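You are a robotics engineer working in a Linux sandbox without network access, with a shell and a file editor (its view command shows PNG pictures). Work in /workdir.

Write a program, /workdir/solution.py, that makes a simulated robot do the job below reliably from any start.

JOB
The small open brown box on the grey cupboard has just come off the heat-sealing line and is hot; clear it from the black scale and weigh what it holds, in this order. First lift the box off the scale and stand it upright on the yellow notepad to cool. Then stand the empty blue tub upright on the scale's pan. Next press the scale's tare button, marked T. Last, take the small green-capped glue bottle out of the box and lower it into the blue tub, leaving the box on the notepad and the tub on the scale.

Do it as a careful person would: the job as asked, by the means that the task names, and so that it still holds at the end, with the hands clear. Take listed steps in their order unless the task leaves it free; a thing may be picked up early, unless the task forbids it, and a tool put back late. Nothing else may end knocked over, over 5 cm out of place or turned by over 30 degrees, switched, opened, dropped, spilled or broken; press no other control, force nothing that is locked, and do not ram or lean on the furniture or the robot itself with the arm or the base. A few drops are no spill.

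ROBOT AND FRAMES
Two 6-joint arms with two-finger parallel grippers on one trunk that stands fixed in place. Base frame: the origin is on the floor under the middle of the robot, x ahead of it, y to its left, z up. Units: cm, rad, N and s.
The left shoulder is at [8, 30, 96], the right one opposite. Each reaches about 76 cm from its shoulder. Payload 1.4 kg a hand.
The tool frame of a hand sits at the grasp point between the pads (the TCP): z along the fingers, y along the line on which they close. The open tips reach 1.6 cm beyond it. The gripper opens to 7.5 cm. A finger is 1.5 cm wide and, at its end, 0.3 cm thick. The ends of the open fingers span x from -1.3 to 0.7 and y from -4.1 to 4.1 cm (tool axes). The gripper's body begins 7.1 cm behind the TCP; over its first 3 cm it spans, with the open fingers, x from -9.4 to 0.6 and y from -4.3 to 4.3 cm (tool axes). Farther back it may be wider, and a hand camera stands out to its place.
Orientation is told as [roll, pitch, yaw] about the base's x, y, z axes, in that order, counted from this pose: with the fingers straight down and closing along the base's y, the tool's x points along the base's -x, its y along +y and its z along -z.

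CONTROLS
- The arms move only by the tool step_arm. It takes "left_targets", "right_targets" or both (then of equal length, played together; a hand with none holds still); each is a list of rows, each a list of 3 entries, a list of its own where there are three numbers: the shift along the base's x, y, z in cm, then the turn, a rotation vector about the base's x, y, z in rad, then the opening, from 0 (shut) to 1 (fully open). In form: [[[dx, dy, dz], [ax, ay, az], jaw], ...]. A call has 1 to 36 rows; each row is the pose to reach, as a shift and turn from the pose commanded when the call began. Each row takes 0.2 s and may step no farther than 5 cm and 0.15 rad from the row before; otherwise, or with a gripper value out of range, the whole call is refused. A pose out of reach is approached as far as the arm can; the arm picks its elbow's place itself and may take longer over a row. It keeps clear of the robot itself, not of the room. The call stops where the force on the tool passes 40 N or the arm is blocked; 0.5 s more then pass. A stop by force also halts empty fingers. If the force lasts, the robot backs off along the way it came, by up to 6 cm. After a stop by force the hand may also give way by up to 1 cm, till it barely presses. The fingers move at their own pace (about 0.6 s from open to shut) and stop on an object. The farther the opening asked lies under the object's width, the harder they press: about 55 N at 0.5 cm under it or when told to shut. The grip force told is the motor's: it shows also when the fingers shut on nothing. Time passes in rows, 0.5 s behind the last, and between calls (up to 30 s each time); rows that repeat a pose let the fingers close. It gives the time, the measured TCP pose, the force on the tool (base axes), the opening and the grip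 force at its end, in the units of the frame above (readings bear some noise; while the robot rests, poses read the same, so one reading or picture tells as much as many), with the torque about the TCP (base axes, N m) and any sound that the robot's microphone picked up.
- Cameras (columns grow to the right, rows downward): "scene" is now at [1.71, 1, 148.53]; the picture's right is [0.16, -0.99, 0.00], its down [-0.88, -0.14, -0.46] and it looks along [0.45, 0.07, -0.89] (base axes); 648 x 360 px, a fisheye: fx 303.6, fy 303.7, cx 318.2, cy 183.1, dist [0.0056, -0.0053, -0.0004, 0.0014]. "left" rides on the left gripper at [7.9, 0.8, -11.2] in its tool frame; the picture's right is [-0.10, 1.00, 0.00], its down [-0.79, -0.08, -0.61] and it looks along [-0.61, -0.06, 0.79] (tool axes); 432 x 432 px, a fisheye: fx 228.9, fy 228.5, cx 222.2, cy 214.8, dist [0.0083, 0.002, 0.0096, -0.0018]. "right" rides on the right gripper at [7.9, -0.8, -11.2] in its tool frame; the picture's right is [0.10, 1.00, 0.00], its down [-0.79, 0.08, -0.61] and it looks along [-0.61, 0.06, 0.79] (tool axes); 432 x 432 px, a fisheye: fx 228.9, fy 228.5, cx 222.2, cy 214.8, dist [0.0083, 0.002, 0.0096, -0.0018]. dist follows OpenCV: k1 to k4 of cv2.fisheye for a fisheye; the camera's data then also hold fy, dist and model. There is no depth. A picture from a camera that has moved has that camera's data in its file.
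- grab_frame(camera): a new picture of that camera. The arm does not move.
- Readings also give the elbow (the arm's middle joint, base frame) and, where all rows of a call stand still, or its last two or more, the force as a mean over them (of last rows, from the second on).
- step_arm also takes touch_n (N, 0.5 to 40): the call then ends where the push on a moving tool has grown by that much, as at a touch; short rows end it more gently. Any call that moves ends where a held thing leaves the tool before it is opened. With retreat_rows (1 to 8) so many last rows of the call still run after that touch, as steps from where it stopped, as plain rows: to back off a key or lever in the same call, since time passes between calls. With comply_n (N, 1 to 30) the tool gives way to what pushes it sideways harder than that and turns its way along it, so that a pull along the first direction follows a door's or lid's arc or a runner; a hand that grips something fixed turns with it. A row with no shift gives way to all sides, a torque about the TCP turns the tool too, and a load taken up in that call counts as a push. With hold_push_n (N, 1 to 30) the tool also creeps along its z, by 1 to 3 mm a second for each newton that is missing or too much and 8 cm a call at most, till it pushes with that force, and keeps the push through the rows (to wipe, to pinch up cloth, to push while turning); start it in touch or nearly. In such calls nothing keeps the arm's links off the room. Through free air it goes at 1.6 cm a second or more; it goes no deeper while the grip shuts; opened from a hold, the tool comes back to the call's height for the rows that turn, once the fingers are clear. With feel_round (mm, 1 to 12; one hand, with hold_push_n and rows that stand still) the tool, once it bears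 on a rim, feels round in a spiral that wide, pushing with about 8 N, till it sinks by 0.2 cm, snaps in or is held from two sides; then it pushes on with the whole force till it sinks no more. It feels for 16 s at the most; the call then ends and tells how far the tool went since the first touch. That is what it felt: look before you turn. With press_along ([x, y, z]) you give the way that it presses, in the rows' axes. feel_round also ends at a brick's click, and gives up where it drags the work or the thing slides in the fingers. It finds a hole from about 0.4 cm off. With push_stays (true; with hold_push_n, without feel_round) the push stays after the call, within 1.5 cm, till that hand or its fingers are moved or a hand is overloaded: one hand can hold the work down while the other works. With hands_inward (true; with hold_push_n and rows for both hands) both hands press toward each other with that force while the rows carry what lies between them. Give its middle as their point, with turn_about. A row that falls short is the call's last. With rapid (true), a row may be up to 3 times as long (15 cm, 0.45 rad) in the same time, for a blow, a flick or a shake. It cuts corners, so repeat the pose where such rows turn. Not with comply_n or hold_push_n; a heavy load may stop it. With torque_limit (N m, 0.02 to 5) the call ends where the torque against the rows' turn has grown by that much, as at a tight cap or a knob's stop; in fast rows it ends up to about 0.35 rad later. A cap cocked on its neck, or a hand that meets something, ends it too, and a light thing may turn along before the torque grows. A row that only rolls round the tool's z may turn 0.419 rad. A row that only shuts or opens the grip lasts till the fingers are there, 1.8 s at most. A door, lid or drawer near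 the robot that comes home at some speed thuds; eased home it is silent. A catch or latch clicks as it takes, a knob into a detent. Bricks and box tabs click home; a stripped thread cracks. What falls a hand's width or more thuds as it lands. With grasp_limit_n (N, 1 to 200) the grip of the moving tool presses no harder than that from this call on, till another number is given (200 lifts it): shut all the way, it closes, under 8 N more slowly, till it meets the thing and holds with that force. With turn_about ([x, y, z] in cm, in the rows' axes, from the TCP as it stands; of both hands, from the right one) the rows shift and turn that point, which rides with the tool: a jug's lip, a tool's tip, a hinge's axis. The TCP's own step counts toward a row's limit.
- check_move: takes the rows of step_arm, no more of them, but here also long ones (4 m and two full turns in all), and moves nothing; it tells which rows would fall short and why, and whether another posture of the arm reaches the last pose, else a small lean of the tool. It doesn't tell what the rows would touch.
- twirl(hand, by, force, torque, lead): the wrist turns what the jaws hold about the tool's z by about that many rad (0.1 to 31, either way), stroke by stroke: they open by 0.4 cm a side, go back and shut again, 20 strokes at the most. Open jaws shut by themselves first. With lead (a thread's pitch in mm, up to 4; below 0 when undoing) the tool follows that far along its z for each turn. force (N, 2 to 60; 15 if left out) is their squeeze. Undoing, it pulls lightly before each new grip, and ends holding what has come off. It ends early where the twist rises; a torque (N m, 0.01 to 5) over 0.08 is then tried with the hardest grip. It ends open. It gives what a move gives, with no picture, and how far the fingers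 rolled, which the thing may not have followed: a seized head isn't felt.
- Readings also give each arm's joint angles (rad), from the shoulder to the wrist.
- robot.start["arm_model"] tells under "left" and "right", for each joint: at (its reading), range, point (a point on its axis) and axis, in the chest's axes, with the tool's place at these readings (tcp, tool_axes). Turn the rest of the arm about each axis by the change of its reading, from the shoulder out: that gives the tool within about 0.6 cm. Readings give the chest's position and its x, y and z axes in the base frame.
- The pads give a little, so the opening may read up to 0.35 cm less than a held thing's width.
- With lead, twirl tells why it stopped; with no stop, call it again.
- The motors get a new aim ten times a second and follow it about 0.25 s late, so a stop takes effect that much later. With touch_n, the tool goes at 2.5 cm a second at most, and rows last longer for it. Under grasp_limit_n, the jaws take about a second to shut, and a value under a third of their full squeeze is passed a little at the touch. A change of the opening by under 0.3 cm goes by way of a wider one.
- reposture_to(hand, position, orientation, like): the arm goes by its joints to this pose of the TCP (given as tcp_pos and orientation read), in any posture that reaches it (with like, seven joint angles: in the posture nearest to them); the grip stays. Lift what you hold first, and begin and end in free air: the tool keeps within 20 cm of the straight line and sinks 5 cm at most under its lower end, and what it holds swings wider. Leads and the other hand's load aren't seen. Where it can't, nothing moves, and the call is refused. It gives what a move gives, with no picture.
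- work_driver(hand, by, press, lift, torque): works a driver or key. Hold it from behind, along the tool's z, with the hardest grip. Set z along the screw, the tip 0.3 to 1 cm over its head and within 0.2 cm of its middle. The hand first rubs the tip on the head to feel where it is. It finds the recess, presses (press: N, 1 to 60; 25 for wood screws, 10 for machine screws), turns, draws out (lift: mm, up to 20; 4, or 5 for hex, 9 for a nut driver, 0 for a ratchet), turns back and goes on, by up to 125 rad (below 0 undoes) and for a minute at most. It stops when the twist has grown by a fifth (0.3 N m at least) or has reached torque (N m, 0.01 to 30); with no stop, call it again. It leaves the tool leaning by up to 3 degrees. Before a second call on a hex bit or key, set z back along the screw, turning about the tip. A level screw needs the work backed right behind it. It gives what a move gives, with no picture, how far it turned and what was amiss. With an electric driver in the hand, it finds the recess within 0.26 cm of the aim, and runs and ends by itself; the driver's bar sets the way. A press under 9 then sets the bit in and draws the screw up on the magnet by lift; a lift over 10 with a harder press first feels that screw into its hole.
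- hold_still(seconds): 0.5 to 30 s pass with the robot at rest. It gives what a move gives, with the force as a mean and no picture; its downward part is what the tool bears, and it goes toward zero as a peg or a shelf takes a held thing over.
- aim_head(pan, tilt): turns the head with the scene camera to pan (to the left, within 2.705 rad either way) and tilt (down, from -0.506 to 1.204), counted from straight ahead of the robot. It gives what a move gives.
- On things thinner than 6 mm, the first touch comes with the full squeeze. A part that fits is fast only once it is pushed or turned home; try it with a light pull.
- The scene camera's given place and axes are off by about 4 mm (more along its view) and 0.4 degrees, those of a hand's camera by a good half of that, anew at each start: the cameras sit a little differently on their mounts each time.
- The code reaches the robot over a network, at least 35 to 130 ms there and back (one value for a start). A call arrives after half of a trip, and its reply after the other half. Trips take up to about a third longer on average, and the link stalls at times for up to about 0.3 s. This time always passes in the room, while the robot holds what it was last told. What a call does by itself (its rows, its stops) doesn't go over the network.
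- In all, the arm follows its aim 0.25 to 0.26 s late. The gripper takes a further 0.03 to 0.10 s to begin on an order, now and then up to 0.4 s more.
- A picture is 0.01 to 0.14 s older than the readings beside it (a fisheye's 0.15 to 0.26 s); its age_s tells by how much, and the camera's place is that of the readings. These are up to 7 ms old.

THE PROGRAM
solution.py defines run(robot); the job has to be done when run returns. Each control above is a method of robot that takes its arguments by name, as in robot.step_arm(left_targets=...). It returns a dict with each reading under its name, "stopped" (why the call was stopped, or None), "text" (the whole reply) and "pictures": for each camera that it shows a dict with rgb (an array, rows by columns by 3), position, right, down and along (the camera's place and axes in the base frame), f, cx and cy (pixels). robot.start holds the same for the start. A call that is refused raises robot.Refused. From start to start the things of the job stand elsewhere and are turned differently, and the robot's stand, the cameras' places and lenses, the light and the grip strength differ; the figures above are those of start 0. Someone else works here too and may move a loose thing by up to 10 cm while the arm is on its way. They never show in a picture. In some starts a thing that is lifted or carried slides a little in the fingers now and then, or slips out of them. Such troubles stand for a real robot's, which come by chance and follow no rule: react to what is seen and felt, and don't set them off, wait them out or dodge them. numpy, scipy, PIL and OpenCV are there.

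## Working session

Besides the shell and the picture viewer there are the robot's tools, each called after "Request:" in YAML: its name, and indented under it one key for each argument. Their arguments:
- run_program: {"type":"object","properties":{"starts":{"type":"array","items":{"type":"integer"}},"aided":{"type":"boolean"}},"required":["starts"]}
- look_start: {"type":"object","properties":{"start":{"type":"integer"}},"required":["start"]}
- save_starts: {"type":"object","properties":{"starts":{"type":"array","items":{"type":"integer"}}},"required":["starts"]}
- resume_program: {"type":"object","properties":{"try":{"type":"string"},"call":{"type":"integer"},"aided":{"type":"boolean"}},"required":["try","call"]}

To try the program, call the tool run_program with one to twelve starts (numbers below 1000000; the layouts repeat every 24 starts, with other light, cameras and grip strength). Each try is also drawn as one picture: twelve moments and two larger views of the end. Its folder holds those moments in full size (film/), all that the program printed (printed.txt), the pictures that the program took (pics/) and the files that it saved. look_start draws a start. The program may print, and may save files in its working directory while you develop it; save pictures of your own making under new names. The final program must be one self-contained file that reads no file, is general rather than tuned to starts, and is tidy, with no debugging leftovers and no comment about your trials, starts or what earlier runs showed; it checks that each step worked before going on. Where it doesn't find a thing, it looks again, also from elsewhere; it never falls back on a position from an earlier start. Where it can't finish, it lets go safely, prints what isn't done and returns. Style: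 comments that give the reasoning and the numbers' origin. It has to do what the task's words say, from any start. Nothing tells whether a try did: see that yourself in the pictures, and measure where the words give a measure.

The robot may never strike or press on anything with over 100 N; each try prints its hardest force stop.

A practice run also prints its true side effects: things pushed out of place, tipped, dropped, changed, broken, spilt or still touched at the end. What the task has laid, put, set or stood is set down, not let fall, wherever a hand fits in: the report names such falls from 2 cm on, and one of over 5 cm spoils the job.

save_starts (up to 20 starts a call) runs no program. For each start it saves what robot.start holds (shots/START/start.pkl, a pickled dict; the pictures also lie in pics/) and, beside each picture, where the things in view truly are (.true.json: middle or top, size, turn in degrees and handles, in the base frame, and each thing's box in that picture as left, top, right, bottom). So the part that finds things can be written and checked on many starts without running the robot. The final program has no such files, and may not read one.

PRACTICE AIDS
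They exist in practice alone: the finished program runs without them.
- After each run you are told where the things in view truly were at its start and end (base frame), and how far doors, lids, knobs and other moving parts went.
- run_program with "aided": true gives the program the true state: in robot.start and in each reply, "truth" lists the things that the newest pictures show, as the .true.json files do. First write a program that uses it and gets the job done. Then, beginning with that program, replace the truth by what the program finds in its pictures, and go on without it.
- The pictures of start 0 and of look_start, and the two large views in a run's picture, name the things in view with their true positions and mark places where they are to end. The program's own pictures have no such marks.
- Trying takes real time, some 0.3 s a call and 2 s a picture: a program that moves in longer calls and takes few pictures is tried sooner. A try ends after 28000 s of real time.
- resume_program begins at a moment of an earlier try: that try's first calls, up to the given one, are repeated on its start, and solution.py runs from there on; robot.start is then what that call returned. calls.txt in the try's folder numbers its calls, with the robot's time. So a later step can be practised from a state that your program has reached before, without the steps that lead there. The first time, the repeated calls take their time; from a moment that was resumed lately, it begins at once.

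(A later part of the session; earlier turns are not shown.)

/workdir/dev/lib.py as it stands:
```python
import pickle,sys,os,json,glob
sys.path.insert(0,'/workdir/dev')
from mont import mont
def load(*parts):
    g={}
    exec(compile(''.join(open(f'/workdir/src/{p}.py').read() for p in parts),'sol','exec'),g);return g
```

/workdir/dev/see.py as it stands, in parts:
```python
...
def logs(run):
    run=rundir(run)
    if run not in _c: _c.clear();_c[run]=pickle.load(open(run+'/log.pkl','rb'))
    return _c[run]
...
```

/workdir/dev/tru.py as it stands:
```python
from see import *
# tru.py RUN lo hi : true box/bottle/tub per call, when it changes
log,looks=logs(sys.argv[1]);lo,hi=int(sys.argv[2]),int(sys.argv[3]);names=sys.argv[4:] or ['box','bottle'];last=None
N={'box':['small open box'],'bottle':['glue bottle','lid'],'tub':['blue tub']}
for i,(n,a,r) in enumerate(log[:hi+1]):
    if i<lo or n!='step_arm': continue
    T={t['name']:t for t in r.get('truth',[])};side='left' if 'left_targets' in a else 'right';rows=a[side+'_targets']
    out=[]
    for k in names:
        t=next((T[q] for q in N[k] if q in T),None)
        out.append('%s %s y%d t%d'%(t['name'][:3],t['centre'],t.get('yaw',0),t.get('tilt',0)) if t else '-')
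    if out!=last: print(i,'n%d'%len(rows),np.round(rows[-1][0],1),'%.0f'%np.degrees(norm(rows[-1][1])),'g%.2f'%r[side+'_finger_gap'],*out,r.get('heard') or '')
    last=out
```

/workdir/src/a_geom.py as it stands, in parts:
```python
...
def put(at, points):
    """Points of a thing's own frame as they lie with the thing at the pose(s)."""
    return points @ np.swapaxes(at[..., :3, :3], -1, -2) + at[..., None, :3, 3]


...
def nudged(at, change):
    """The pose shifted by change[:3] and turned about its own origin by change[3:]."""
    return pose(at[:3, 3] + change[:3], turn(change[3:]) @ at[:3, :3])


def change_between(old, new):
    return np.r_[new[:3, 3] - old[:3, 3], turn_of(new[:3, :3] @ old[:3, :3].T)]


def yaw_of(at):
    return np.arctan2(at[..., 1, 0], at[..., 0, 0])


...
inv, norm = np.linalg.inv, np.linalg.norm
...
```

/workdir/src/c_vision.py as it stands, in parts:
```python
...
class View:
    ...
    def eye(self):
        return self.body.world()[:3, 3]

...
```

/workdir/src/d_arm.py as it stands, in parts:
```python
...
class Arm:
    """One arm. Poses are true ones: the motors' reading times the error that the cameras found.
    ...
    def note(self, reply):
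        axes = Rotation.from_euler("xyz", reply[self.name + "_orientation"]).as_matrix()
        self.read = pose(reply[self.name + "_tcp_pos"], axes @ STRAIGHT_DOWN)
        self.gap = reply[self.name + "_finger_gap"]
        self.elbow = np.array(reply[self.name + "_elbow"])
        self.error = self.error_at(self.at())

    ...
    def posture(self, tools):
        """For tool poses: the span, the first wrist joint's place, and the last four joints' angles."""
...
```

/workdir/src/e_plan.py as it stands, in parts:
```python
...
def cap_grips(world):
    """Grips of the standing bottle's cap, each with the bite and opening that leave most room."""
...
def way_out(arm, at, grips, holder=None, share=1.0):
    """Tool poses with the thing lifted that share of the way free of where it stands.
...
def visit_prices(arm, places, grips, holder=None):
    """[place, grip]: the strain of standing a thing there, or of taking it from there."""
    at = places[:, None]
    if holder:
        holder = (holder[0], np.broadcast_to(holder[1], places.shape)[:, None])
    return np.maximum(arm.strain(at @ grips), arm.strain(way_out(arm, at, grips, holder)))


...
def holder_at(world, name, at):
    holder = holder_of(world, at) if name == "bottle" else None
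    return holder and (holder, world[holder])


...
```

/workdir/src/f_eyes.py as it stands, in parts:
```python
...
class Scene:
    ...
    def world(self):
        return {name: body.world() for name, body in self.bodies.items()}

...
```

View /workdir/runs/014_start108/film.png

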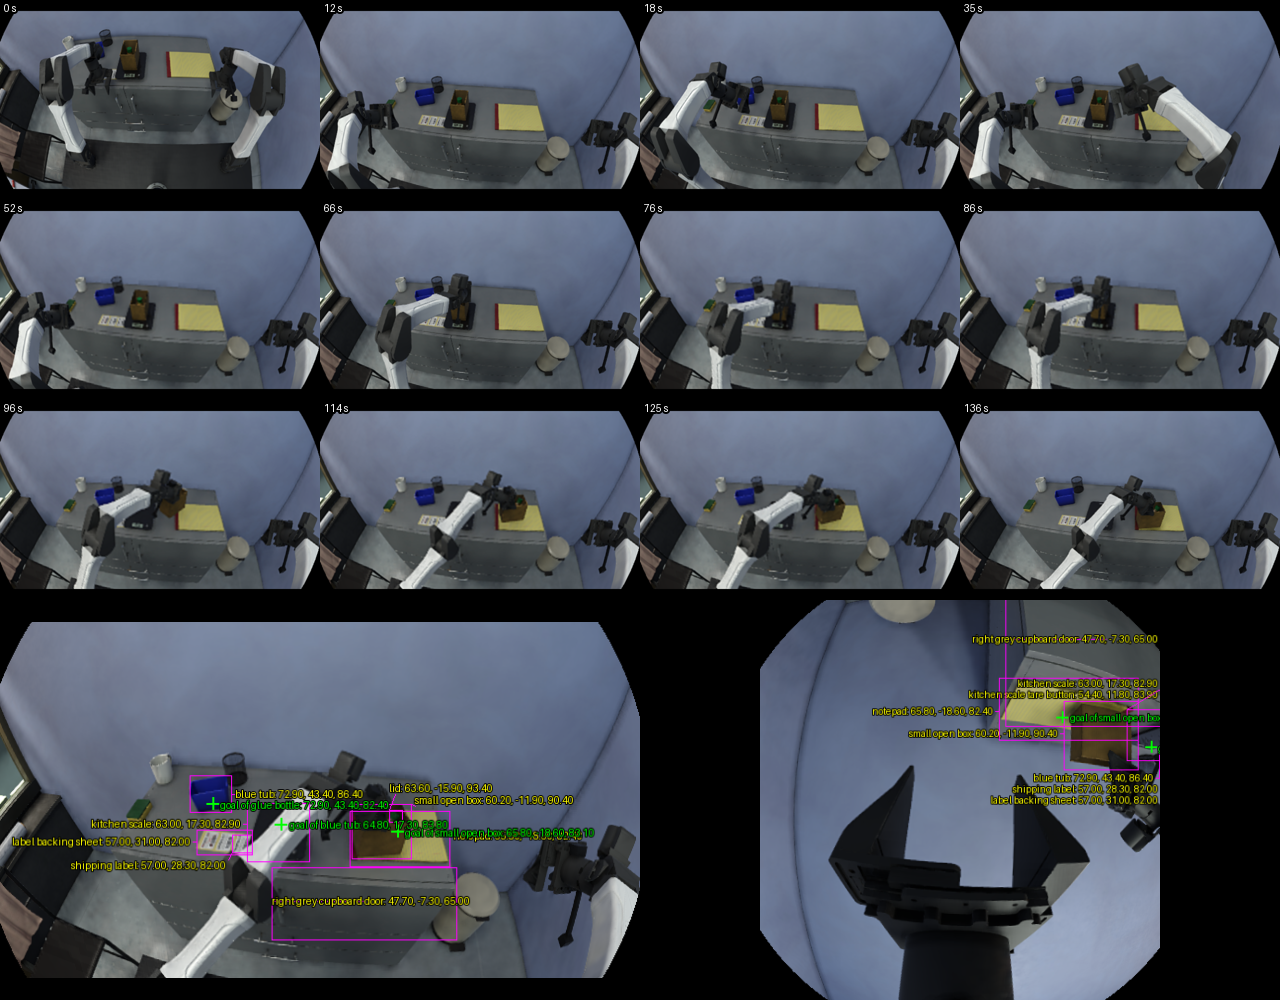

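```bash
cd /workdir/dev; export OMP_NUM_THREADS=1; cat win.py; python3 win.py 108 left 50 77 box
```

```text
from see import *
# win.py RUN side lo hi
log,looks=logs(sys.argv[1]);side=sys.argv[2];lo,hi=int(sys.argv[3]),int(sys.argv[4]);name={'box':'small open box','tub':'blue tub','bottle':'lid'}[sys.argv[5]]
arm=Arm(side);arm.note(log[0][2]);cmd=arm.read.copy()
for i,(n,a,r) in enumerate(log):
    if n=='grab_frame':continue
    arm.note(r);mv=side+'_targets' in a
    if mv: t=a[side+'_targets'][-1];cmd=nudged(cmd,np.r_[t[0],t[1]])
    c=change_between(cmd,arm.read);T={t['name']:t for t in r.get('truth',[])}.get(name)
    if lo<=i<=hi: print(i,'%.1f'%r['t'],'n%d'%len(a[side+'_targets']) if mv else n[:4],np.round(t[0],1) if mv else '','tcp',arm.read[:3,3].round(1),'off',c[:3].round(1),np.degrees(c[3:]).round(1),'q',np.delete(r[side+'_joint angles'],2).round(2),T and (T['centre'],T.get('tilt',0)),r['stopped'] or '')
52 88.1 n5 [-0.1  0.   0. ] tcp [62.5 12.7 99.6] off [-0.1 -0.1 -1.4] [1.  2.1 0. ] q [ 0.38  0.51  1.56 -0.09  1.92  0.14] ([64.8, 17.3, 92.0], 1) 
53 89.2 n2 [-0.2  0.   1. ] tcp [ 62.2  12.8 100.2] off [-0.2 -0.  -1.7] [ 1.1  2.2 -0.1] q [ 0.38  0.49  1.56 -0.07  1.92  0.14] ([64.5, 17.4, 92.6], 1) 
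54 96.0 n31 [ -2.2 -17.8   1.1] tcp [ 59.9  -4.7 102.7] off [-0.2  0.3 -0.4] [0.3 0.8 0.4] q [ 0.53  0.66  1.2   0.08  1.38 -0.11] ([64.6, -1.6, 95.1], 1) 
55 102.0 n31 [ -1.3 -10.1   0.6] tcp [ 58.9 -13.1 100.2] off [ 0.   2.  -3.4] [2.4 2.8 3.8] q [ 0.59  1.07  0.5   0.48  1.12 -0.27] ([62.0, -9.9, 89.9], 7) stopped in row 26 (left hand): the force on the tool passed its limit at 40 N (the readings are from after the stop); the commanded pose is now the measured one
56 103.2 n3 [-0.2  0.3  0. ] tcp [ 58.7 -12.9 101.7] off [ 0.1  1.9 -2. ] [1.4 1.4 4. ] q [ 0.59  1.    0.59  0.43  1.12 -0.27] ([63.7, -11.0, 96.8], 1) 
57 104.1 step  tcp [ 58.7 -12.8 101.4] off [ 0.1  1.9 -2.3] [1.5 1.5 4. ] q [ 0.59  1.    0.6   0.42  1.12 -0.27] ([63.1, -10.6, 93.5], 3) 
58 105.2 hold  tcp [ 58.7 -12.8 101.4] off [ 0.1  1.9 -2.2] [1.5 1.5 4. ] q [ 0.59  1.    0.6   0.42  1.12 -0.27] ([63.1, -10.6, 93.5], 3) 
61 109.7 n17 [-0.1  0.1 -0. ] tcp [ 58.5 -12.7 102.2] off [ 0.   2.  -1.4] [0.8 1.4 3.8] q [ 0.59  0.92  0.76  0.3   1.12 -0.28] ([63.5, -10.8, 94.6], 1) 
62 114.4 n17 [-1.  -1.1 -2.1] tcp [ 57.5 -14.  102.4] off [0.  1.8 0.9] [-1.1 -0.9  4.1] q [ 0.57  1.06  0.48  0.47  0.9  -0.43] ([61.3, -12.6, 93.6], 2) 
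63 115.9 n4 [-0.3  0.2  3.9] tcp [ 57.4 -13.8 106. ] off [0.2 1.8 0.5] [-0.9 -0.9  4.1] q [ 0.57  1.    0.53  0.41  0.89 -0.41] ([62.4, -13.2, 99.5], 8) 
64 116.8 step  tcp [ 57.4 -13.8 105.6] off [0.1 1.9 0.1] [-0.5 -0.4  4. ] q [ 0.57  0.99  0.55  0.4   0.89 -0.41] ([62.2, -13.1, 98.3], 6) 
65 117.9 hold  tcp [ 57.4 -13.8 105.6] off [0.1 1.9 0.1] [-0.5 -0.4  4.1] q [ 0.57  0.99  0.55  0.4   0.89 -0.41] ([62.2, -13.1, 98.3], 6) 
68 123.5 n14 [-0.9  0.6 -5.3] tcp [ 56.4 -12.9  98.8] off [-0.   2.1 -1.4] [0.8 0.7 3.5] q [ 0.6   0.86  0.97  0.18  1.06 -0.32] ([61.5, -11.2, 91.4], 1) 
69 124.5 n2 [ 0.1 -0.1  0.4] tcp [ 56.5 -13.   99.8] off [ 0.   2.1 -0.8] [0.1 0.1 3.6] q [ 0.6   0.86  0.95  0.2   1.06 -0.32] ([61.7, -11.4, 92.4], 0) 
70 125.5 n2 [-0.2  0.4  2.3] tcp [ 56.2 -12.6 101. ] off [-0.   2.1 -1.8] [0.6 0.8 3.6] q [ 0.6   0.85  0.91  0.26  1.06 -0.32] ([61.3, -11.1, 93.6], 1) 
71 126.5 step  tcp [ 56.2 -12.7 101.1] off [-0.   2.  -1.7] [0.5 0.7 3.7] q [ 0.6   0.85  0.91  0.26  1.06 -0.32] ([61.3, -11.1, 93.6], 1) 
72 127.6 hold  tcp [ 56.2 -12.7 101.1] off [-0.   2.  -1.7] [0.5 0.7 3.7] q [ 0.6   0.85  0.91  0.26  1.06 -0.32] ([61.3, -11.1, 93.6], 1) 
75 129.5 n4 [ 0. -0. -0.] tcp [ 56.3 -12.7 101.6] off [ 0.   2.  -1.2] [0.6 0.8 3.7] q [ 0.6   0.84  0.91  0.26  1.07 -0.32] ([61.4, -11.1, 94.1], 0) 
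76 134.9 n21 [ 1.1 -1.1 -1.4] tcp [ 57.2 -13.8 101.2] off [-0.2  2.  -0.1] [-0.1  0.1  4.3] q [ 0.58  1.07  0.5   0.5   0.91 -0.44] ([60.5, -12.1, 91.6], 2) 
77 135.8 n2 [-0.4  0.3  2.9] tcp [ 56.6 -13.5  98.2] off [-0.3  1.9 -6. ] [2.4 3.8 4.2] q [ 0.58  1.09  0.53  0.52  0.91 -0.44] ([60.2, -11.9, 90.4], 4) stopped in row 2 (left hand): the force on the tool passed its limit at 40 N (the readings are from after the stop); the commanded pose is now the measured one
```

```bash
cd /workdir/dev; export OMP_NUM_THREADS=1; cat slides.py; sed -n 1,40p see.py; python3 - <<'E'
import pickle,numpy as np
log,_=pickle.load(open('/workdir/runs/014_start108/log.pkl','rb'))
for i in (53,54,55,56,57,61,62,63,76,77):
    n,a,r=log[i]
    print(i,r['t'],r['left_contact_force'],r['left_wrist_torque'],r['left_joint angles'],r['left_elbow'])
print(log[55][2]['text'][:1500])
print(np.round([x[0]+x[1] for x in log[55][1]['left_targets']],3))
E
```

```text
from see import *
# slides.py RUNNO : jumps of the held thing's true middle in the tool frame, and rotation lag when holding
N={'box':'small open box','tub':'blue tub','bottle':'lid'}
for d in sorted(sum([glob.glob('/workdir/runs/%s_start*'%r) for r in sys.argv[1:]],[])):
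    log,looks=pickle.load(open(d+'/log.pkl','rb'));arms={s:Arm(s) for s in('left','right')};out=[];last=None;cur=None
    for i,(nm,a,r) in enumerate(log):
        if nm!='step_arm' or 'truth' not in r: continue
        side='left' if 'left_targets' in a else 'right';rows=a[side+'_targets'];arm=arms[side];arm.note(r)
        T={t['name']:t for t in r['truth']}
        if rows[-1][2]>0 or arm.gap<.08: 
            if cur: out.append('%s@%d-%d net%.1f%s'%(cur[0],cur[1],i,norm(last-cur[2]),cur[3]))
            cur=None;continue
        name=cur[0] if cur else 'bottle' if arm.gap>1.5 else min(('box','tub'),key=lambda n:norm(T[N[n]]['centre']-arm.read[:3,3]) if N[n] in T else 99)
        if N[name] not in T: continue
        p=put(inv(arm.read),np.array([T[N[name]]['centre']]))[0]
        if not cur: cur=[name,i,p,'']
        elif norm(p-last)>.55+.03*norm(rows[-1][0]): cur[3]+=' !%d%s'%(i,(p-last).round(1))
        last=p
    print(os.path.basename(d)[9:],' | '.join(out))
"""see.py RUN call... : redoes the looks that ended at these calls and draws them"""
from lib import *
import cv2
globals().update(load('a_geom','b_things','c_vision','d_arm','e_plan','f_eyes','g_job'))
np.set_printoptions(precision=2,suppress=True,linewidth=200)
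def rundir(r): return r if os.path.isdir(r) else sorted(glob.glob(f'/workdir/runs/*_start{r}'))[-1]
_c={}
def logs(run):
    run=rundir(run)
    if run not in _c: _c.clear();_c[run]=pickle.load(open(run+'/log.pkl','rb'))
    return _c[run]
def scene_of(run,call):
    log,looks=logs(run)
    av,world,cams,grey,held=dict(looks)[call]
    arms=[Arm('left'),Arm('right')]
    for a,v in zip(arms,av): vars(a).update(v)
    pics={c:log[call-len(cams)+1+i][2]['pictures'][c] for i,c in enumerate(cams)}
    held=held and Held(arms[held[0]=='right'],*(list(held[1:])+[0,0])[:4])
    truth={t['name']:t for i in range(len(cams)) for t in log[call-i][2].get('truth',[])}
    return Scene(arms,world,pics,dict(grey),held),arms,cams,truth
def draw(sc,v,s=1.5,crop=None):
    im=cv2.resize((255*(v.rgb[:,:,::-1]/255)**.7).astype(np.uint8),None,fx=s,fy=s,interpolation=cv2.INTER_CUBIC)
    for n,b in sc.bodies.items():
        for shape in shapes_of(n):
            pts,px,w=outline_in(v,shape,b,sc.screens(),.25)
            if len(px)<4: continue
            o,f=find_edges(v,shape,px,w,3)
            for p,ok in zip(px,f&(abs(o)<1.5)): cv2.circle(im,tuple(np.round(((p+.5)*s-.5)*4).astype(int)),3,(0,255,0) if ok else (0,0,255),-1,cv2.LINE_AA,2)
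    if v.width==432: return im[:int(300*s)][::-1,::-1].copy()
    return im
try: shapes_of
except NameError: shapes_of=lambda n:PARTS[n]
def redo(run,call):
    sc,arms,cams,truth=scene_of(run,call)
    first=len(cams)>1 and arms[cams[1]=='right'].doubt[0]>HAND_KNOWN[0]
    seen_,missed=sc.explain((30,25,20,16)*bool(first)+(12,9,6,4,3,3))
    return sc,seen_,missed,truth
if __name__=='__main__':
    ims=[]
    for c in sys.argv[2:]:
53 89.2 [1.2, -0.8, -2.8] [-0.01, -0.07, 0.02] [0.384, 0.49, 0.0, 1.557, -0.068, 1.918, 0.138] [19.47, 24.6, 119.12]
54 96.0 [-6.5, 3.8, -1.8] [-0.03, 0.03, 0.01] [0.531, 0.663, 0.0, 1.203, 0.079, 1.382, -0.113] [21.38, 20.76, 117.12]
55 102.0 [-3.0, 2.8, -5.7] [0.05, 0.03, -0.06] [0.593, 1.07, 0.0, 0.501, 0.483, 1.121, -0.271] [26.83, 15.87, 108.95]
56 103.2 [14.8, -9.0, 2.0] [0.14, 0.11, 0.02] [0.592, 1.005, 0.0, 0.592, 0.428, 1.121, -0.272] [26.09, 16.59, 110.17]
57 104.1 [13.0, -8.0, 1.5] [0.07, 0.06, -0.02] [0.592, 1.004, 0.0, 0.602, 0.421, 1.121, -0.271] [26.27, 16.56, 110.13]
61 109.7 [8.6, -4.7, 0.6] [0.03, 0.16, -0.01] [0.593, 0.922, 0.0, 0.759, 0.298, 1.124, -0.276] [25.11, 17.3, 111.9]
62 114.4 [-11.6, 7.5, -3.0] [-0.03, -0.08, 0.01] [0.574, 1.065, 0.0, 0.483, 0.469, 0.895, -0.433] [27.3, 16.44, 108.54]
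63 115.9 [2.3, -1.8, 1.6] [-0.03, -0.06, 0.05] [0.571, 0.995, 0.0, 0.534, 0.407, 0.894, -0.407] [26.26, 16.99, 110.56]
76 134.9 [-23.0, 15.3, -7.9] [-0.06, -0.08, 0.07] [0.578, 1.066, 0.0, 0.497, 0.499, 0.906, -0.442] [27.06, 16.42, 108.67]
77 135.8 [6.8, -4.3, 0.9] [0.04, 0.02, 0.0] [0.578, 1.086, 0.0, 0.531, 0.522, 0.906, -0.442] [27.31, 15.94, 108.29]
t: 102.0
left_tcp_pos: [58.87, -13.11, 100.24]
left_orientation: [0.098, -1.136, -1.203]
left_contact_force: [-3.0, 2.8, -5.7]
left_wrist_torque: [0.05, 0.03, -0.06]
left_finger_gap: 0.21
left_finger_force: 53.7
left_joint angles: [0.593, 1.07, 0.0, 0.501, 0.483, 1.121, -0.271]
left_elbow: [26.83, 15.87, 108.95]
left hand out of reach, approached as far as the arm can: row 26 (row 26: the arm is stretched; short by 0.4 cm and 0.017 rad)
right_tcp_pos: [34.16, -43.95, 106.13]
right_orientation: [-0.021, -0.906, 0.05]
right_contact_force: [-0.1, 0.4, -0.5]
right_wrist_torque: [0.01, 0.0, -0.01]
right_finger_gap: 7.5
right_finger_force: 0.0
right_joint angles: [-0.67, -0.36, 0.0, 1.993, 0.733, 1.044, -0.492]
right_elbow: [0.57, -25.39, 120.44]
left joints allow a turn about the tool's z of: [1.745, -0.349]
chest position: [0.02, -0.0, 96.0]
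chest axes: [[1.0, 0.0, 0.0], [0.0, 1.0, 0.0], [0.0, 0.0, 1.0]]
head pan, tilt: [0.101, 0.75]
stops so far: 1, the hardest at 40 N
stopped in row 26 (left hand): the force on the tool passed its limit at 40 N (the readings are from after the stop); the commanded pose is now the measured one
[[-6.0000e-03 -4.6000e-02  3.0000e-03  0.0000e+00 -0.0000e+00 -2.0000e-03]
 [-2.3000e-02 -1.8200e-01  1.1000e-02  1.0000e-03 -0.0000e+00 -8.0000e-03]
 [-5.1000e-02 -4.0900e-01  2.5000e-02  1.0000e-03 -0.0000e+00 -1.7000e-02]
 [-9.1000e-02 -7.2200e-01  4.4000e-02  2.0000e-03 -1.0000e-03 -3.0000e-02]
 [-1.4100e-01 -1.1200e+00  6.8000e-02  4.0000e-03 -1.0000e-03 -4.7000e-02]
 [-2.0100e-01 -1.5970e+00  9.7000e-02  5.0000e-03 -1.0000e-03 -6.7000e-02]
 [-2.7100e-01 -2.1490e+00  1.3100e-01  7.0000e-03 -2.0000e-03 -9.0000e-02]
 [-3.4600e-01 -2.7460e+00  1.6700e-01  9.0000e-03 -2.0000e-03 -1.1500e-01]
 [-4.2300e-01 -3.3610e+00  2.0500e-01  1.1000e-02 -2.0000e-03 -1.4000e-01]
 [-5.0100e-01 -3.9770e+00  2.4300e-01  1.3000e-02 -3.0000e-03 -1.6600e-01]
 [-5.7700e-01 -4.5840e+00  2.8000e-01  1.5000e-02 -3.0000e-03 -1.9100e-01]
 [-6.5000e-01 -5.1660e+00  3.1500e-01  1.7000e-02 -4.0000e-03 -2.1600e-01]
 [-7.1900e-01 -5.7080e+00  3.4800e-01  1.8000e-02 -4.0000e-03 -2.3800e-01]
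 [-7.8200e-01 -6.2110e+00  3.7900e-01  2.0000e-02 -4.0000e-03 -2.5900e-01]
 [-8.4100e-01 -6.6800e+00  4.0700e-01  2.1000e-02 -5.0000e-03 -2.7900e-01]
 [-8.9200e-01 -7.0850e+00  4.3200e-01  2.3000e-02 -5.0000e-03 -2.9600e-01]
 [-9.3700e-01 -7.4420e+00  4.5400e-01  2.4000e-02 -5.0000e-03 -3.1000e-01]
 [-9.7500e-01 -7.7420e+00  4.7200e-01  2.5000e-02 -6.0000e-03 -3.2300e-01]
 [-1.0090e+00 -8.0160e+00  4.8900e-01  2.6000e-02 -6.0000e-03 -3.3400e-01]
 [-1.0260e+00 -8.1550e+00  4.9700e-01  2.6000e-02 -6.0000e-03 -3.4000e-01]
 [-1.0430e+00 -8.2870e+00  5.0500e-01  2.7000e-02 -6.0000e-03 -3.4600e-01]
 [-1.0590e+00 -8.4110e+00  5.1300e-01  2.7000e-02 -6.0000e-03 -3.5100e-01]
 [-1.0730e+00 -8.5250e+00  5.2000e-01  2.7000e-02 -6.0000e-03 -3.5600e-01]
 [-1.0860e+00 -8.6300e+00  5.2600e-01  2.8000e-02 -6.0000e-03 -3.6000e-01]
 [-1.1080e+00 -8.8040e+00  5.3700e-01  2.8000e-02 -6.0000e-03 -3.6700e-01]
 [-1.1480e+00 -9.1160e+00  5.5600e-01  2.9000e-02 -7.0000e-03 -3.8000e-01]
 [-1.1800e+00 -9.3760e+00  5.7200e-01  3.0000e-02 -7.0000e-03 -3.9100e-01]
 [-1.2190e+00 -9.6810e+00  5.9000e-01  3.1000e-02 -7.0000e-03 -4.0400e-01]
 [-1.2470e+00 -9.9070e+00  6.0400e-01  3.2000e-02 -7.0000e-03 -4.1300e-01]
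 [-1.2640e+00 -1.0044e+01  6.1200e-01  3.2000e-02 -7.0000e-03 -4.1900e-01]
 [-1.2700e+00 -1.0089e+01  6.1500e-01  3.2000e-02 -7.0000e-03 -4.2100e-01]]
```

```bash
cd /workdir/dev; export OMP_NUM_THREADS=1; cat > bounce.py <<'E'
from see import *
# bounce.py RUNS: aimed span of calls near the straight arm, reach messages and the held thing's true wobble
N={'box':'small open box','tub':'blue tub','bottle':'lid'}
for d in sorted(sum([glob.glob('/workdir/runs/%s_start*'%r) for r in sys.argv[1:]],[])):
    log,looks=pickle.load(open(d+'/log.pkl','rb'));arms={s:Arm(s) for s in('left','right')}
    for a in arms.values(): a.note(log[0][2]);a.aimed=a.read
    last=None;out=[]
    for i,(nm,a,r) in enumerate(log):
        if nm!='step_arm': continue
        side='left' if 'left_targets' in a else 'right';rows=a[side+'_targets'];arm=arms[side];arm.note(r)
        path=np.array([arm.aimed]+[nudged(arm.aimed,np.r_[x[0],x[1]]) for x in rows]);arm.aimed=path[-1]
        if r.get('stopped'): break
        p=arm.posture(path);T={t['name']:t for t in r.get('truth',[])}
        w=''
        if rows[-1][2]==0 and arm.gap>.08:
            name='bottle' if arm.gap>1.5 else min(('box','tub'),key=lambda n:norm(T[N[n]]['centre']-arm.read[:3,3]) if N[n] in T else 99)
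            if N[name] in T:
                q=put(inv(arm.read),np.array([T[N[name]]['centre']]))[0]
                if last is not None: w='%s%.1f'%(name[:2],norm(q-last))
                last=q
        else: last=None
        msg=[k for k in r if 'reach' in k]
        if p.span.max()>50.6 or msg: out.append('%d:%.2f/%.2f v%.2f %s%s'%(i,p.span.max(),arm.posture(arm.read).span,np.abs(np.diff(p.fold)).max(),w,' OUT' if msg else ''))
    print(os.path.basename(d),' | '.join(out))
E
python3 bounce.py 014 013
```

```text
013_start103 107:51.09/50.79 v0.12 tu0.1 | 108:51.09/47.90 v0.06 tu0.1 | 192:50.93/50.89 v0.09  | 193:50.93/49.42 v0.04 bo0.4
013_start104 51:51.36/51.38 v0.08 bo0.4 | 52:51.36/50.20 v0.10 bo1.0 | 56:50.74/50.65 v0.04 bo0.5 | 57:50.74/50.36 v0.03 bo0.2 | 107:51.60/51.58 v0.16 tu3.6 | 108:51.60/44.82 v0.11 tu3.3 | 192:51.15/51.02 v0.16 bo0.2 | 193:51.15/48.09 v0.05 bo0.4
013_start106 
013_start107 51:51.33/51.36 v0.09 bo2.9 | 52:51.33/50.70 v0.08 bo3.8 | 56:50.74/50.52 v0.01 bo0.7
013_start108 
013_start110 103:50.64/50.62 v0.01 tu0.1 | 104:51.45/51.45 v0.06 tu0.1 | 108:51.45/47.42 v0.09 tu0.2
013_start112 
013_start113 54:51.94/51.51 v0.22 bo5.9 | 55:51.94/50.80 v0.14 bo8.5 | 59:51.01/50.90 v0.02 bo3.1 | 60:51.32/51.20 v0.05 bo0.2 | 61:51.32/51.18 v0.02 bo0.1 | 65:51.22/51.08 v0.02 bo0.1 | 66:51.09/51.05 v0.01 bo0.1 | 67:50.98/50.90 v0.01 bo0.0 | 68:50.88/50.84 v0.01 bo0.1 | 69:50.78/50.75 v0.01 bo0.0 | 70:50.86/50.79 v0.02 bo0.1 | 71:50.86/50.82 v0.00  | 72:50.86/50.60 v0.03  | 73:50.74/50.73 v0.01  | 74:50.74/50.50 v0.03  | 76:51.11/51.17 v0.12  | 77:51.11/31.94 v0.17  | 248:50.97/50.79 v0.15  | 249:51.39/51.45 v0.03 bo0.0 | 250:51.39/45.83 v0.12 bo0.1
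013_start115 
013_start116 52:50.97/50.98 v0.06 bo0.8 | 53:50.97/50.33 v0.06 bo0.2
013_start117 52:51.87/51.57 v0.19 bo0.2 | 53:51.87/51.19 v0.12 bo0.1 | 57:51.21/51.15 v0.02 bo0.1 | 58:51.27/51.21 v0.02 bo0.0 | 59:51.37/51.34 v0.02 bo0.1 | 63:51.37/51.01 v0.04 bo0.1 | 64:50.99/50.99 v0.01 bo0.1 | 65:50.89/50.94 v0.01 bo0.1 | 66:50.78/50.78 v0.01 bo0.1 | 67:50.68/50.70 v0.01 bo0.0 | 68:50.75/50.79 v0.02 bo0.1 | 69:50.75/50.71 v0.00  | 70:50.75/50.70 v0.00  | 71:50.73/50.36 v0.03  | 73:50.72/50.61 v0.06  | 74:50.72/32.91 v0.16  | 105:51.01/50.87 v0.10 tu0.2 | 106:51.01/40.55 v0.07 tu0.3
013_start118 23:50.89/50.81 v0.18  | 27:50.89/46.51 v0.08  | 116:50.70/50.67 v0.03 tu0.1 | 120:51.58/51.42 v0.13 tu1.3 | 121:51.58/43.41 v0.07 tu1.2 | 206:51.04/50.71 v0.15  | 207:51.04/48.63 v0.04 bo0.7
014_start106 52:50.98/51.01 v0.05 bo0.3 | 53:50.98/49.84 v0.04 bo0.2
014_start107 
014_start108 
014_start201 54:50.85/50.81 v0.05 bo0.2 | 55:50.85/50.14 v0.04 bo0.2 | 199:51.61/51.57 v0.05  | 200:51.61/49.06 v0.05 bo0.2
014_start203 
014_start206 109:50.82/50.88 v0.03 tu0.0 | 110:50.82/44.73 v0.05 tu0.2
014_start208 
014_start211 189:51.01/50.78 v0.04 bo0.2 | 190:51.01/47.74 v0.04 bo0.2
014_start212 53:51.32/51.19 v0.05 bo0.9 | 54:51.32/50.39 v0.04 bo0.2 | 190:52.38/51.54 v0.05  OUT | 191:52.38/49.78 v0.05 bo0.7 | 192:50.65/48.40 v0.04 bo0.1
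014_start213 52:51.42/51.35 v0.05 bo0.1 | 53:51.42/50.43 v0.05 bo0.1 | 57:51.01/50.93 v0.02 bo0.3 | 58:51.12/51.04 v0.01 bo0.0 | 59:51.12/50.77 v0.01 bo0.1 | 60:50.81/50.70 v0.01 bo0.1 | 64:50.68/50.72 v0.00 bo0.1 | 65:50.66/50.58 v0.01 bo0.1 | 76:50.61/50.51 v0.07  | 77:50.61/34.28 v0.14 
014_start214 188:50.87/50.75 v0.05  | 189:50.87/48.04 v0.04 bo0.8
014_start215 186:50.81/50.66 v0.01 tu0.1 | 187:51.57/51.43 v0.04 tu0.0 | 188:51.57/47.86 v0.05 tu0.3
```

```bash
cd /workdir/dev; export OMP_NUM_THREADS=1; grep -v "lower\|press" ../runs/014_start203/trace.txt | cut -c1-230 | sed -n 1,45p; python3 tru.py 203 40 80 box bottle | cut -c1-200
```

```text
#7 - pad[100:88](1.0 0.4 0.0) tub[52:100](0.6 0.6 -0.0)
#12 l dh0.0/0.0 lag[-0.1 -0.   0.1]
#19 r dh0.0/0.0 lag[-0.  -0.2  0.2]
#26 l dh0.5/0.5 lag[-0.1  0.1  0.2]
PLAN box left > [68.4 -3.5 82.8] gap 2.9 pitch 68 yaw 0 grip [-1.5  4.  11.6] span 39.9/49.1 price 26.3
#31 l dh0.3/0.1 box[8:100,98:97](0.0 0.1 0.0) lag[ 0.  -0.   0.7] off[-3.11 -0.17  4.63]/1
#36 l dh0.2/0.1 box[7:100,113:95](0.0 0.1 0.0) lag[-0.2 -0.1  0.3] off[-2.07 -0.18  2.18]/1
#44 l dh0.1/0.1 box[6:100,125:95](0.0 0.2 0.0) lag[-0.4 -0.1  0.1] off[ 0.06 -0.03 -0.01]/1
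#50 l dh0.1/0.2 box[19:100,124:97](0.0 0.2 -0.0 tilt2) lag[-0.3  0.  -2. ] off[ 0.19 -0.03  0.03]/0 HELD z85.10 lean2.6 gap0.23 slid0.0/0
#57 l dh0.5/0.2 box[33:100,120:99](0.0 -0.1 0.2) lag[-0.1  0.3  0.4] off[ 0.14 -0.    0.4 ]/1 HELD z85.29 lean0.2 gap0.23 slid0.4/1
#62 l dh0.4/0.2 box[33:96,121:97](-0.2 -0.0 0.2) lag[-0.2  0.1  0.1] off[ 0.13 -0.07  0.43]/1 HELD z84.47 lean0.5 gap0.23 slid0.1/0
#79 - box[58:98](1.1 -0.3 0.0)
#84 l dh1.0/1.2 box[58:98,31:93](1.0 -0.3 0.0) lag[0.  0.  0.4] off[-9.96 40.81  3.05]/22
PLAN tub left > [65.5 15.2 83.8] gap 3.8 pitch 56 yaw -3 grip [-0.5 -3.5  6.8] span 46.4/46.0 price 21.7
#88 l dh0.0/0.2 box[58:98,27:96](1.0 -0.3 0.0) tub[26:100,184:79](0.0 0.1 0.0) lag[-0.   0.2  0.8] off[-3.23  0.57  6.38]/1
#93 l dh0.1/0.2 box[58:98,28:100](1.0 -0.3 0.0) tub[21:100,194:82](0.0 0.1 -0.0) lag[-0.1  0.2  0.8] off[-2.39  0.02  4.03]/0
#100 l dh0.2/0.0 box[58:98,24:95](1.0 -0.3 0.0) tub[4:100,220:89](0.0 0.1 0.0) lag[-0.2  0.1  0.3] off[-0.06  0.02 -0.04]/1
#106 l dh0.0/0.2 box[58:98,21:95](1.0 -0.3 0.0) tub[5:100,221:89](0.1 0.1 0.2 tilt3) lag[-0.6 -0.  -1.9] off[ 0.11 -0.1  -0.04]/1 HELD z83.50 lean2.2 gap0.26 slid0.1/1
#113 l dh0.3/0.9 box[58:98,89:96](1.0 -0.2 -0.0) tub[0:0,223:82](0.0 0.1 0.1 tilt1) lag[-0.3  0.3 -0.2] off[ 0.13 -0.05 -0.07]/0 HELD z86.91 lean1.2 gap0.26 slid0.1/0
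#119 l dh0.3/0.1 box[58:98,93:94](1.0 -0.2 -0.0) tub[0:0,224:83](-0.1 0.0 0.1) lag[-0.4 -0.1 -0.1] off[ 0.15 -0.05 -0.04]/1 HELD z85.67 lean1.2 gap0.26 slid0.0/0
#137 - box[58:96](1.2 -0.3 -0.0) tub[46:97](-0.1 0.0 -0.0)
#142 l dh0.4/1.0 box[58:98,48:100](1.0 -0.3 -0.0) tub[0:0,91:100](-0.0 0.1 0.0) lag[0.  0.1 0.2] off[-12.57  -4.43   2.48]/23
#146 l dh0.2/0.4 box[58:98,34:100](1.0 -0.3 0.0) tub[0:0,92:100](-0.1 0.1 0.0) lag[-0.4 -0.1  0.3] off[-10.52  -4.47  -2.08]/24
#151 l dh0.1/0.4 box[58:98,29:100](1.0 -0.3 0.0) tub[0:0,60:100](-0.1 0.2 0.0) lag[ 0.1 -0.3  0.8] off[-9.76 -4.04 -3.99]/22
   call 154 heard click
#160 l dh0.3/0.3 box[58:98,48:100](0.9 -0.3 0.0) tub[0:0,90:100](-0.0 0.2 0.1) lag[ 0.   0.1 -1.1] off[-12.68  -4.34   2.21]/24
   width 2.84999999999999
#164 - box[58:98](1.2 -0.3 0.0) tub[45:97](-0.1 0.0 -0.0)
Setback: No grip of the bottle is in reach.
#168 - box[58:96](1.2 -0.3 -0.0) tub[45:97](-0.1 0.0 -0.0)
Setback: No grip of the bottle is in reach.
#172 - box[58:96](1.1 -0.3 -0.0) tub[45:95](-0.1 0.0 -0.0)
Setback: No grip of the bottle is in reach.
#176 - box[58:96](1.2 -0.3 -0.0) tub[45:97](-0.1 0.0 -0.0)
Setback: No grip of the bottle is in reach.
#180 - box[58:96](1.2 -0.3 -0.0) tub[45:95](-0.1 0.0 -0.0)
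Setback: No grip of the bottle is in reach.
#184 - box[58:96](1.2 -0.3 -0.0) tub[45:97](-0.1 0.0 -0.0)
Setback: No grip of the bottle is in reach.
#188 - box[58:96](1.2 -0.3 -0.0) tub[45:97](-0.1 0.0 -0.0)
Setback: No grip of the bottle is in reach.
real 660 s, own 44 s
40 n3 [ 0.6  0.  -0.9] 0 g2.90 sma [64.8, 14.7, 89.9] y0 t0 glu [64.8, 14.7, 89.4] y0 t0 
45 n7 [0 0 0] 0 g0.23 sma [64.8, 14.8, 89.9] y0 t0 glu [64.8, 14.8, 89.4] y0 t0 
46 n7 [ 0. -0.  2.] 0 g0.23 sma [64.6, 14.8, 90.2] y0 t2 glu [64.6, 14.8, 89.7] y0 t2 
47 n6 [ 0.1 -0.1  1.6] 0 g0.23 sma [64.6, 14.8, 91.2] y0 t3 glu [64.6, 14.8, 90.7] y0 t3 
51 n6 [ 0. -0. -0.] 2 g0.23 sma [64.9, 14.8, 91.7] y0 t1 lid [64.9, 14.8, 95.8] y0 t1 
52 n4 [-0.1  0.   2.5] 0 g0.23 sma [64.8, 14.8, 93.8] y0 t1 lid [64.9, 14.8, 97.8] y0 t1 
53 n25 [  3.  -18.6  -1.8] 6 g0.23 sma [67.4, -3.5, 93.3] y-6 t1 lid [67.4, -3.5, 97.3] y-6 t1 
54 n4 [-0.  -0.3 -2.7] 0 g0.23 sma [67.5, -3.9, 91.2] y-6 t0 lid [67.5, -3.9, 95.3] y-6 t0 
58 n4 [ 0.3 -0.  -0. ] 0 g0.23 sma [67.6, -4.0, 90.4] y-6 t1 lid [67.6, -4.0, 94.4] y-6 t1 
59 n5 [ 0.2  0.  -0.4] 1 g0.23 sma [67.8, -4.3, 90.4] y-7 t0 lid [67.8, -4.3, 94.5] y-7 t0 
63 n2 [ 0.2  0.2 -0. ] 0 g0.23 sma [67.8, -4.3, 90.4] y-7 t0 lid [67.7, -4.3, 94.4] y-7 t0 
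64 n2 [ 0.1  0.1 -0. ] 0 g0.23 sma [67.8, -4.2, 90.3] y-7 t0 lid [67.8, -4.2, 94.3] y-7 t0 
65 n3 [ 0.1  0.  -0.4] 0 g0.23 sma [68.0, -4.2, 90.3] y-6 t1 lid [68.0, -4.2, 94.3] y-6 t1 
66 n3 [-0.   0.  -0.4] 0 g0.23 sma [68.0, -4.2, 89.8] y-6 t1 lid [67.9, -4.2, 93.9] y-6 t1 
67 n3 [ 0.   0.  -0.4] 0 g0.23 sma [67.9, -4.1, 89.4] y-6 t1 lid [67.9, -4.1, 93.4] y-6 t1 
68 n3 [ 0.   0.  -0.4] 0 g0.23 sma [68.0, -4.2, 89.1] y-6 t1 lid [68.0, -4.1, 93.1] y-6 t1 
69 n3 [-0.  -0.  -0.4] 0 g0.23 sma [68.2, -4.2, 89.1] y-6 t1 lid [68.1, -4.2, 93.1] y-6 t1 
70 n3 [-0.  -0.  -0.4] 0 g0.23 sma [68.3, -4.3, 89.1] y-6 t2 lid [68.2, -4.2, 93.2] y-6 t2 
72 n7 [0 0 0] 0 g2.94 sma [68.4, -4.3, 88.9] y-6 t0 lid [68.4, -4.3, 92.9] y-6 t0 
77 n22 [-31.6  43.2   7.5] 18 g2.94 sma [68.4, -4.3, 88.9] y-6 t0 - 
```

```bash
cd /workdir/dev; export OMP_NUM_THREADS=1; cat > why.py <<'E'
from see import *
log,looks=logs(sys.argv[1]);av,world,cams,grey,held=dict(looks)[int(sys.argv[2])]
arms=[Arm('left'),Arm('right')]
for a,v in zip(arms,av): vars(a).update(v)
for n,p in world.items(): print(n,p[:3,3],np.degrees(yaw_of(p)).round())
g=cap_grips(world);start=world['bottle'];src=holder_at(world,'bottle',start)
for arm in arms:
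    print(arm.name,'zeros',np.degrees(arm.zeros),'err',change_between(np.eye(4),arm.error))
    t=start@g.poses;a=arm.posture(t).span;out=way_out(arm,start,g.poses,src);b=arm.posture(out).span
    for k in np.argsort(np.maximum(a,b))[:6]:
        print('  pitch %.0f yaw %.0f gap %.1f price %.1f span %.2f out %.2f'%(np.degrees(np.arccos(-t[k,2,2])),np.degrees(np.arctan2(t[k,1,2],t[k,0,2])),g.gaps[k],g.prices[k],a[k],b[k]),out[k,:3,3],np.degrees(np.arccos(-out[k,2,2])).round(), visit_prices(arm,start[None],g.poses[k:k+1],src))
E
python3 why.py 203 168; python3 why.py 107 223;  grep -v "lower\|press" ../runs/014_start215/trace.txt | cut -c1-250 | sed -n '/^#144/,$p'
```

```text
scale [63.64 15.18 82.  ] 0.0
pad [ 77.48 -10.45  82.  ] -6.0
box [70.12 -4.09 82.8 ] -7.0
tub [65.79 15.51 83.8 ] -0.0
bottle [68.78 -3.92 83.11] -7.0
left zeros [-0.18 -2.35  2.97 -4.14 -1.3   2.92] err [ 0.04  0.51  0.   -0.04 -0.04  0.08]
  pitch 60 yaw -7 gap 3.4 price 3.8 span 54.34 out 46.72 [ 62.41  -3.15 106.4 ] 81.0 [[inf]]
  pitch 56 yaw -7 gap 3.4 price 2.7 span 55.75 out 46.34 [ 61.91  -3.09 105.93] 80.0 [[inf]]
  pitch 52 yaw -7 gap 3.4 price 2.0 span 57.19 out 46.59 [ 61.7   -3.07 105.5 ] 78.0 [[inf]]
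  pitch 48 yaw -17 gap 3.4 price 3.9 span 58.37 out 46.61 [ 61.75  -1.79 106.01] 74.0 [[inf]]
  pitch 48 yaw -7 gap 3.4 price 1.5 span 58.76 out 47.98 [ 61.76  -3.07 105.52] 74.0 [[inf]]
  pitch 48 yaw 3 gap 3.4 price 3.8 span 59.89 out 50.25 [ 61.44  -4.32 106.01] 74.0 [[inf]]
right zeros [ 0.41 -0.74  0.92 -2.69 -0.79 -0.91] err [-0.3   0.09  0.19 -0.   -0.05 -0.04]
  pitch 60 yaw -7 gap 3.4 price 3.8 span 52.03 out 47.37 [ 63.23  -3.25 106.68] 76.0 [[inf]]
  pitch 56 yaw -7 gap 3.4 price 2.7 span 53.38 out 47.11 [ 62.73  -3.19 106.26] 76.0 [[inf]]
  pitch 52 yaw -7 gap 3.4 price 2.0 span 54.76 out 46.88 [ 62.29  -3.14 105.76] 75.0 [[inf]]
  pitch 48 yaw 3 gap 3.4 price 3.8 span 55.42 out 45.48 [ 61.77  -4.3  106.16] 72.0 [[inf]]
  pitch 48 yaw -7 gap 3.4 price 1.5 span 56.26 out 46.71 [ 61.76  -3.07 105.52] 74.0 [[inf]]
  pitch 44 yaw 23 gap 3.4 price 4.1 span 56.41 out 44.45 [ 62.13  -6.76 106.03] 70.0 [[inf]]
scale [63.06 15.47 82.  ] 0.0
pad [ 76.96 -10.    82.  ] -6.0
box [ 70.71 -12.64  82.8 ] 5.0
tub [65.27 15.65 83.8 ] 0.0
bottle [ 70.61 -12.83  83.1 ] 5.0
left zeros [-0.1  -3.88  5.21 -4.77 -1.4   2.81] err [ 0.93 -0.15 -0.12 -0.05 -0.04  0.08]
  pitch 56 yaw 5 gap 3.4 price 3.9 span 63.83 out 54.26 [ 62.07 -13.52 105.96] 82.0 [[inf]]
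  pitch 52 yaw -5 gap 3.4 price 3.8 span 64.06 out 52.76 [ 62.13 -12.03 105.99] 78.0 [[inf]]
  pitch 48 yaw -15 gap 3.4 price 4.1 span 64.98 out 52.27 [ 62.45 -10.59 106.01] 74.0 [[inf]]
  pitch 52 yaw 5 gap 3.4 price 2.9 span 65.13 out 55.49 [ 62.23 -13.51 105.76] 78.0 [[inf]]
  pitch 48 yaw -5 gap 3.4 price 2.7 span 65.51 out 54.10 [ 62.29 -12.05 105.79] 74.0 [[inf]]
  pitch 48 yaw -45 gap 3.4 price 4.0 span 65.51 out 53.75 [ 65.84  -7.99 106.01] 74.0 [[inf]]
right zeros [ 0.67 -2.09  3.7  -4.6  -0.95 -1.35] err [ 0.2  -0.09  0.36 -0.01 -0.06 -0.05]
  pitch 56 yaw 5 gap 3.4 price 3.9 span 51.32 out 46.56 [ 64.65 -13.31 106.89] 69.0 [[inf]]
  pitch 52 yaw 5 gap 3.4 price 2.9 span 52.90 out 46.00 [ 64.04 -13.36 106.47] 69.0 [[inf]]
  pitch 52 yaw -5 gap 3.4 price 3.8 span 53.69 out 46.13 [ 63.52 -12.16 106.56] 71.0 [[inf]]
  pitch 48 yaw 5 gap 3.4 price 2.2 span 54.49 out 45.48 [ 63.5  -13.4  105.97] 68.0 [[inf]]
  pitch 48 yaw -5 gap 3.4 price 2.7 span 55.24 out 45.71 [ 62.99 -12.11 106.09] 70.0 [[inf]]
  pitch 44 yaw 15 gap 3.4 price 3.9 span 56.20 out 44.36 [ 62.82 -14.86 106.19] 68.0 [[inf]]
#144 l dh0.4/0.4 box[47:100,0:0](-0.3 0.4 -0.0) bot![14:0,0:0] lag[-0.1  0.1  0.3] off[31.2  43.71  4.1 ]/14
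PLAN tub left > [65.1 17.2 83.8] gap 3.8 pitch 48 yaw 39 grip [-6.   0.5  6.8] span 46.3/44.6 price 8.0
#148 l dh0.3/0.2 tub[19:100,140:97](-0.3 0.1 0.0) bot![14:0,0:0] lag[-0.1 -0.2  0.3] off[-11.16  -0.77   5.83]/0
Setback: The tub is not where it was.
#154 - tub[51:100](-0.2 0.0 -0.0) bot![14:0]
#158 l dh0.3/0.3 tub[24:100,125:100](-0.3 0.0 0.0) bot![14:0,0:0] lag[-0.   0.1  0.5] off[-7.66  0.97  9.97]/2
PLAN tub left > [65.1 17.2 83.8] gap 3.8 pitch 60 yaw 40 grip [-6.1  0.5  7.8] span 49.1/40.2 price 10.1
#162 l dh0.2/0.3 tub[22:100,200:96](-0.3 0.1 0.0) bot![14:0,0:0] lag[-0.1  0.   0.6] off[-2.91 -0.48  4.72]/1
#168 l dh0.4/0.4 tub[22:100,210:96](-0.3 0.1 0.0) bot![14:0,0:0] lag[ 0.1 -0.2  0.2] off[-1.81 -0.64  2.9 ]/0
#179 l dh0.1/0.4 tub[23:100,136:96](-0.3 0.1 -0.0) bot![14:0,0:0] lag[-0.  -0.  -0.4] off[0.09 0.07 0.15]/1
#185 l dh0.0/0.0 tub[24:95,186:98](-0.2 0.1 0.1 tilt1) bot![14:0,0:0] lag[-0.5 -0.2 -0.8] off[0.05 0.19 1.28]/2 HELD z82.93 lean0.3 gap0.23 slid1.3/2
   call 189 stopped: stopped in row 14 (left hand): the held thing left the tool; the commanded pose is now the measured one
The tub has slipped out of the fingers.
Setback: The left arm's move was cut short (stopped in row 14 (left hand): the held thing left the tool; the commanded pose is now the measured one).
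#195 - tub[55:98](-0.1 0.0 -0.0) bot![14:0]
#200 l dh0.4/0.5 tub[47:97,151:100](-0.1 0.0 0.0) bot![14:0,0:0] lag[-0.5  0.6 -1.9] off[-8.1   0.62  8.4 ]/17
PLAN tub left > [65.1 17.2 83.8] gap 3.8 pitch 48 yaw 9 grip [-6.   0.5  6.8] span 47.4/44.9 price 7.9
#204 l dh0.1/0.2 tub[38:97,196:96](-0.1 0.1 0.0) bot![14:0,0:0] lag[-0.5  0.7 -1.9] off[-2.78 -0.13  5.98]/3
#209 l dh0.2/0.3 tub[35:97,204:93](-0.1 0.1 0.0) bot![14:0,0:0] lag[-0.5  0.6 -2. ] off[-1.79 -0.34  3.81]/4
#216 l dh0.1/0.1 tub[32:96,176:94](-0.1 0.1 -0.0) bot![14:0,0:0] lag[-0.3  0.3 -1.7] off[-0.05 -0.15 -0.03]/3
#222 l dh0.2/0.0 tub[37:100,167:98](-0.1 0.0 0.1 tilt4) bot![14:0,0:0] lag[-0.8  0.5 -2.7] off[-0.23  0.21 -0.05]/3 HELD z83.93 lean4.2 gap0.25 slid0.3/1
Setback: The left hand is held up.
#229 l dh0.2/0.1 tub[35:100,166:98](-0.0 0.0 -0.0 tilt8) bot![14:0,0:0] lag[-0.9  0.4 -3.1] off[-0.23  0.23 -0.03]/3 HELD z84.13 lean8.4 gap0.25 slid0.0/0
Setback: The left hand is held up.
#236 l dh0.0/0.1 tub[36:100,166:98](0.0 0.1 0.0 tilt6) bot![14:0,0:0] lag[-1.   0.4 -3.1] off[-0.24  0.24  0.01]/3 HELD z84.06 lean6.1 gap0.25 slid0.1/0
Setback: The left hand is held up.
#243 l dh0.0/0.1 tub[34:100,166:98](0.0 0.1 -0.1 tilt8) bot![14:0,0:0] lag[-0.9  0.3 -3.1] off[-0.25  0.21 -0.  ]/3 HELD z84.77 lean7.8 gap0.25 slid0.0/0
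Setback: The left hand is held up.
#249 l dh0.1/0.1 tub[37:100,167:97](0.0 0.1 -0.1 tilt6) bot![14:0,0:0] lag[-1.   0.3 -3.5] off[-0.25  0.24 -0.01]/3 HELD z84.22 lean6.1 gap0.25 slid0.0/0
Setback: The left hand is held up.
real 933 s, own 67 s
```

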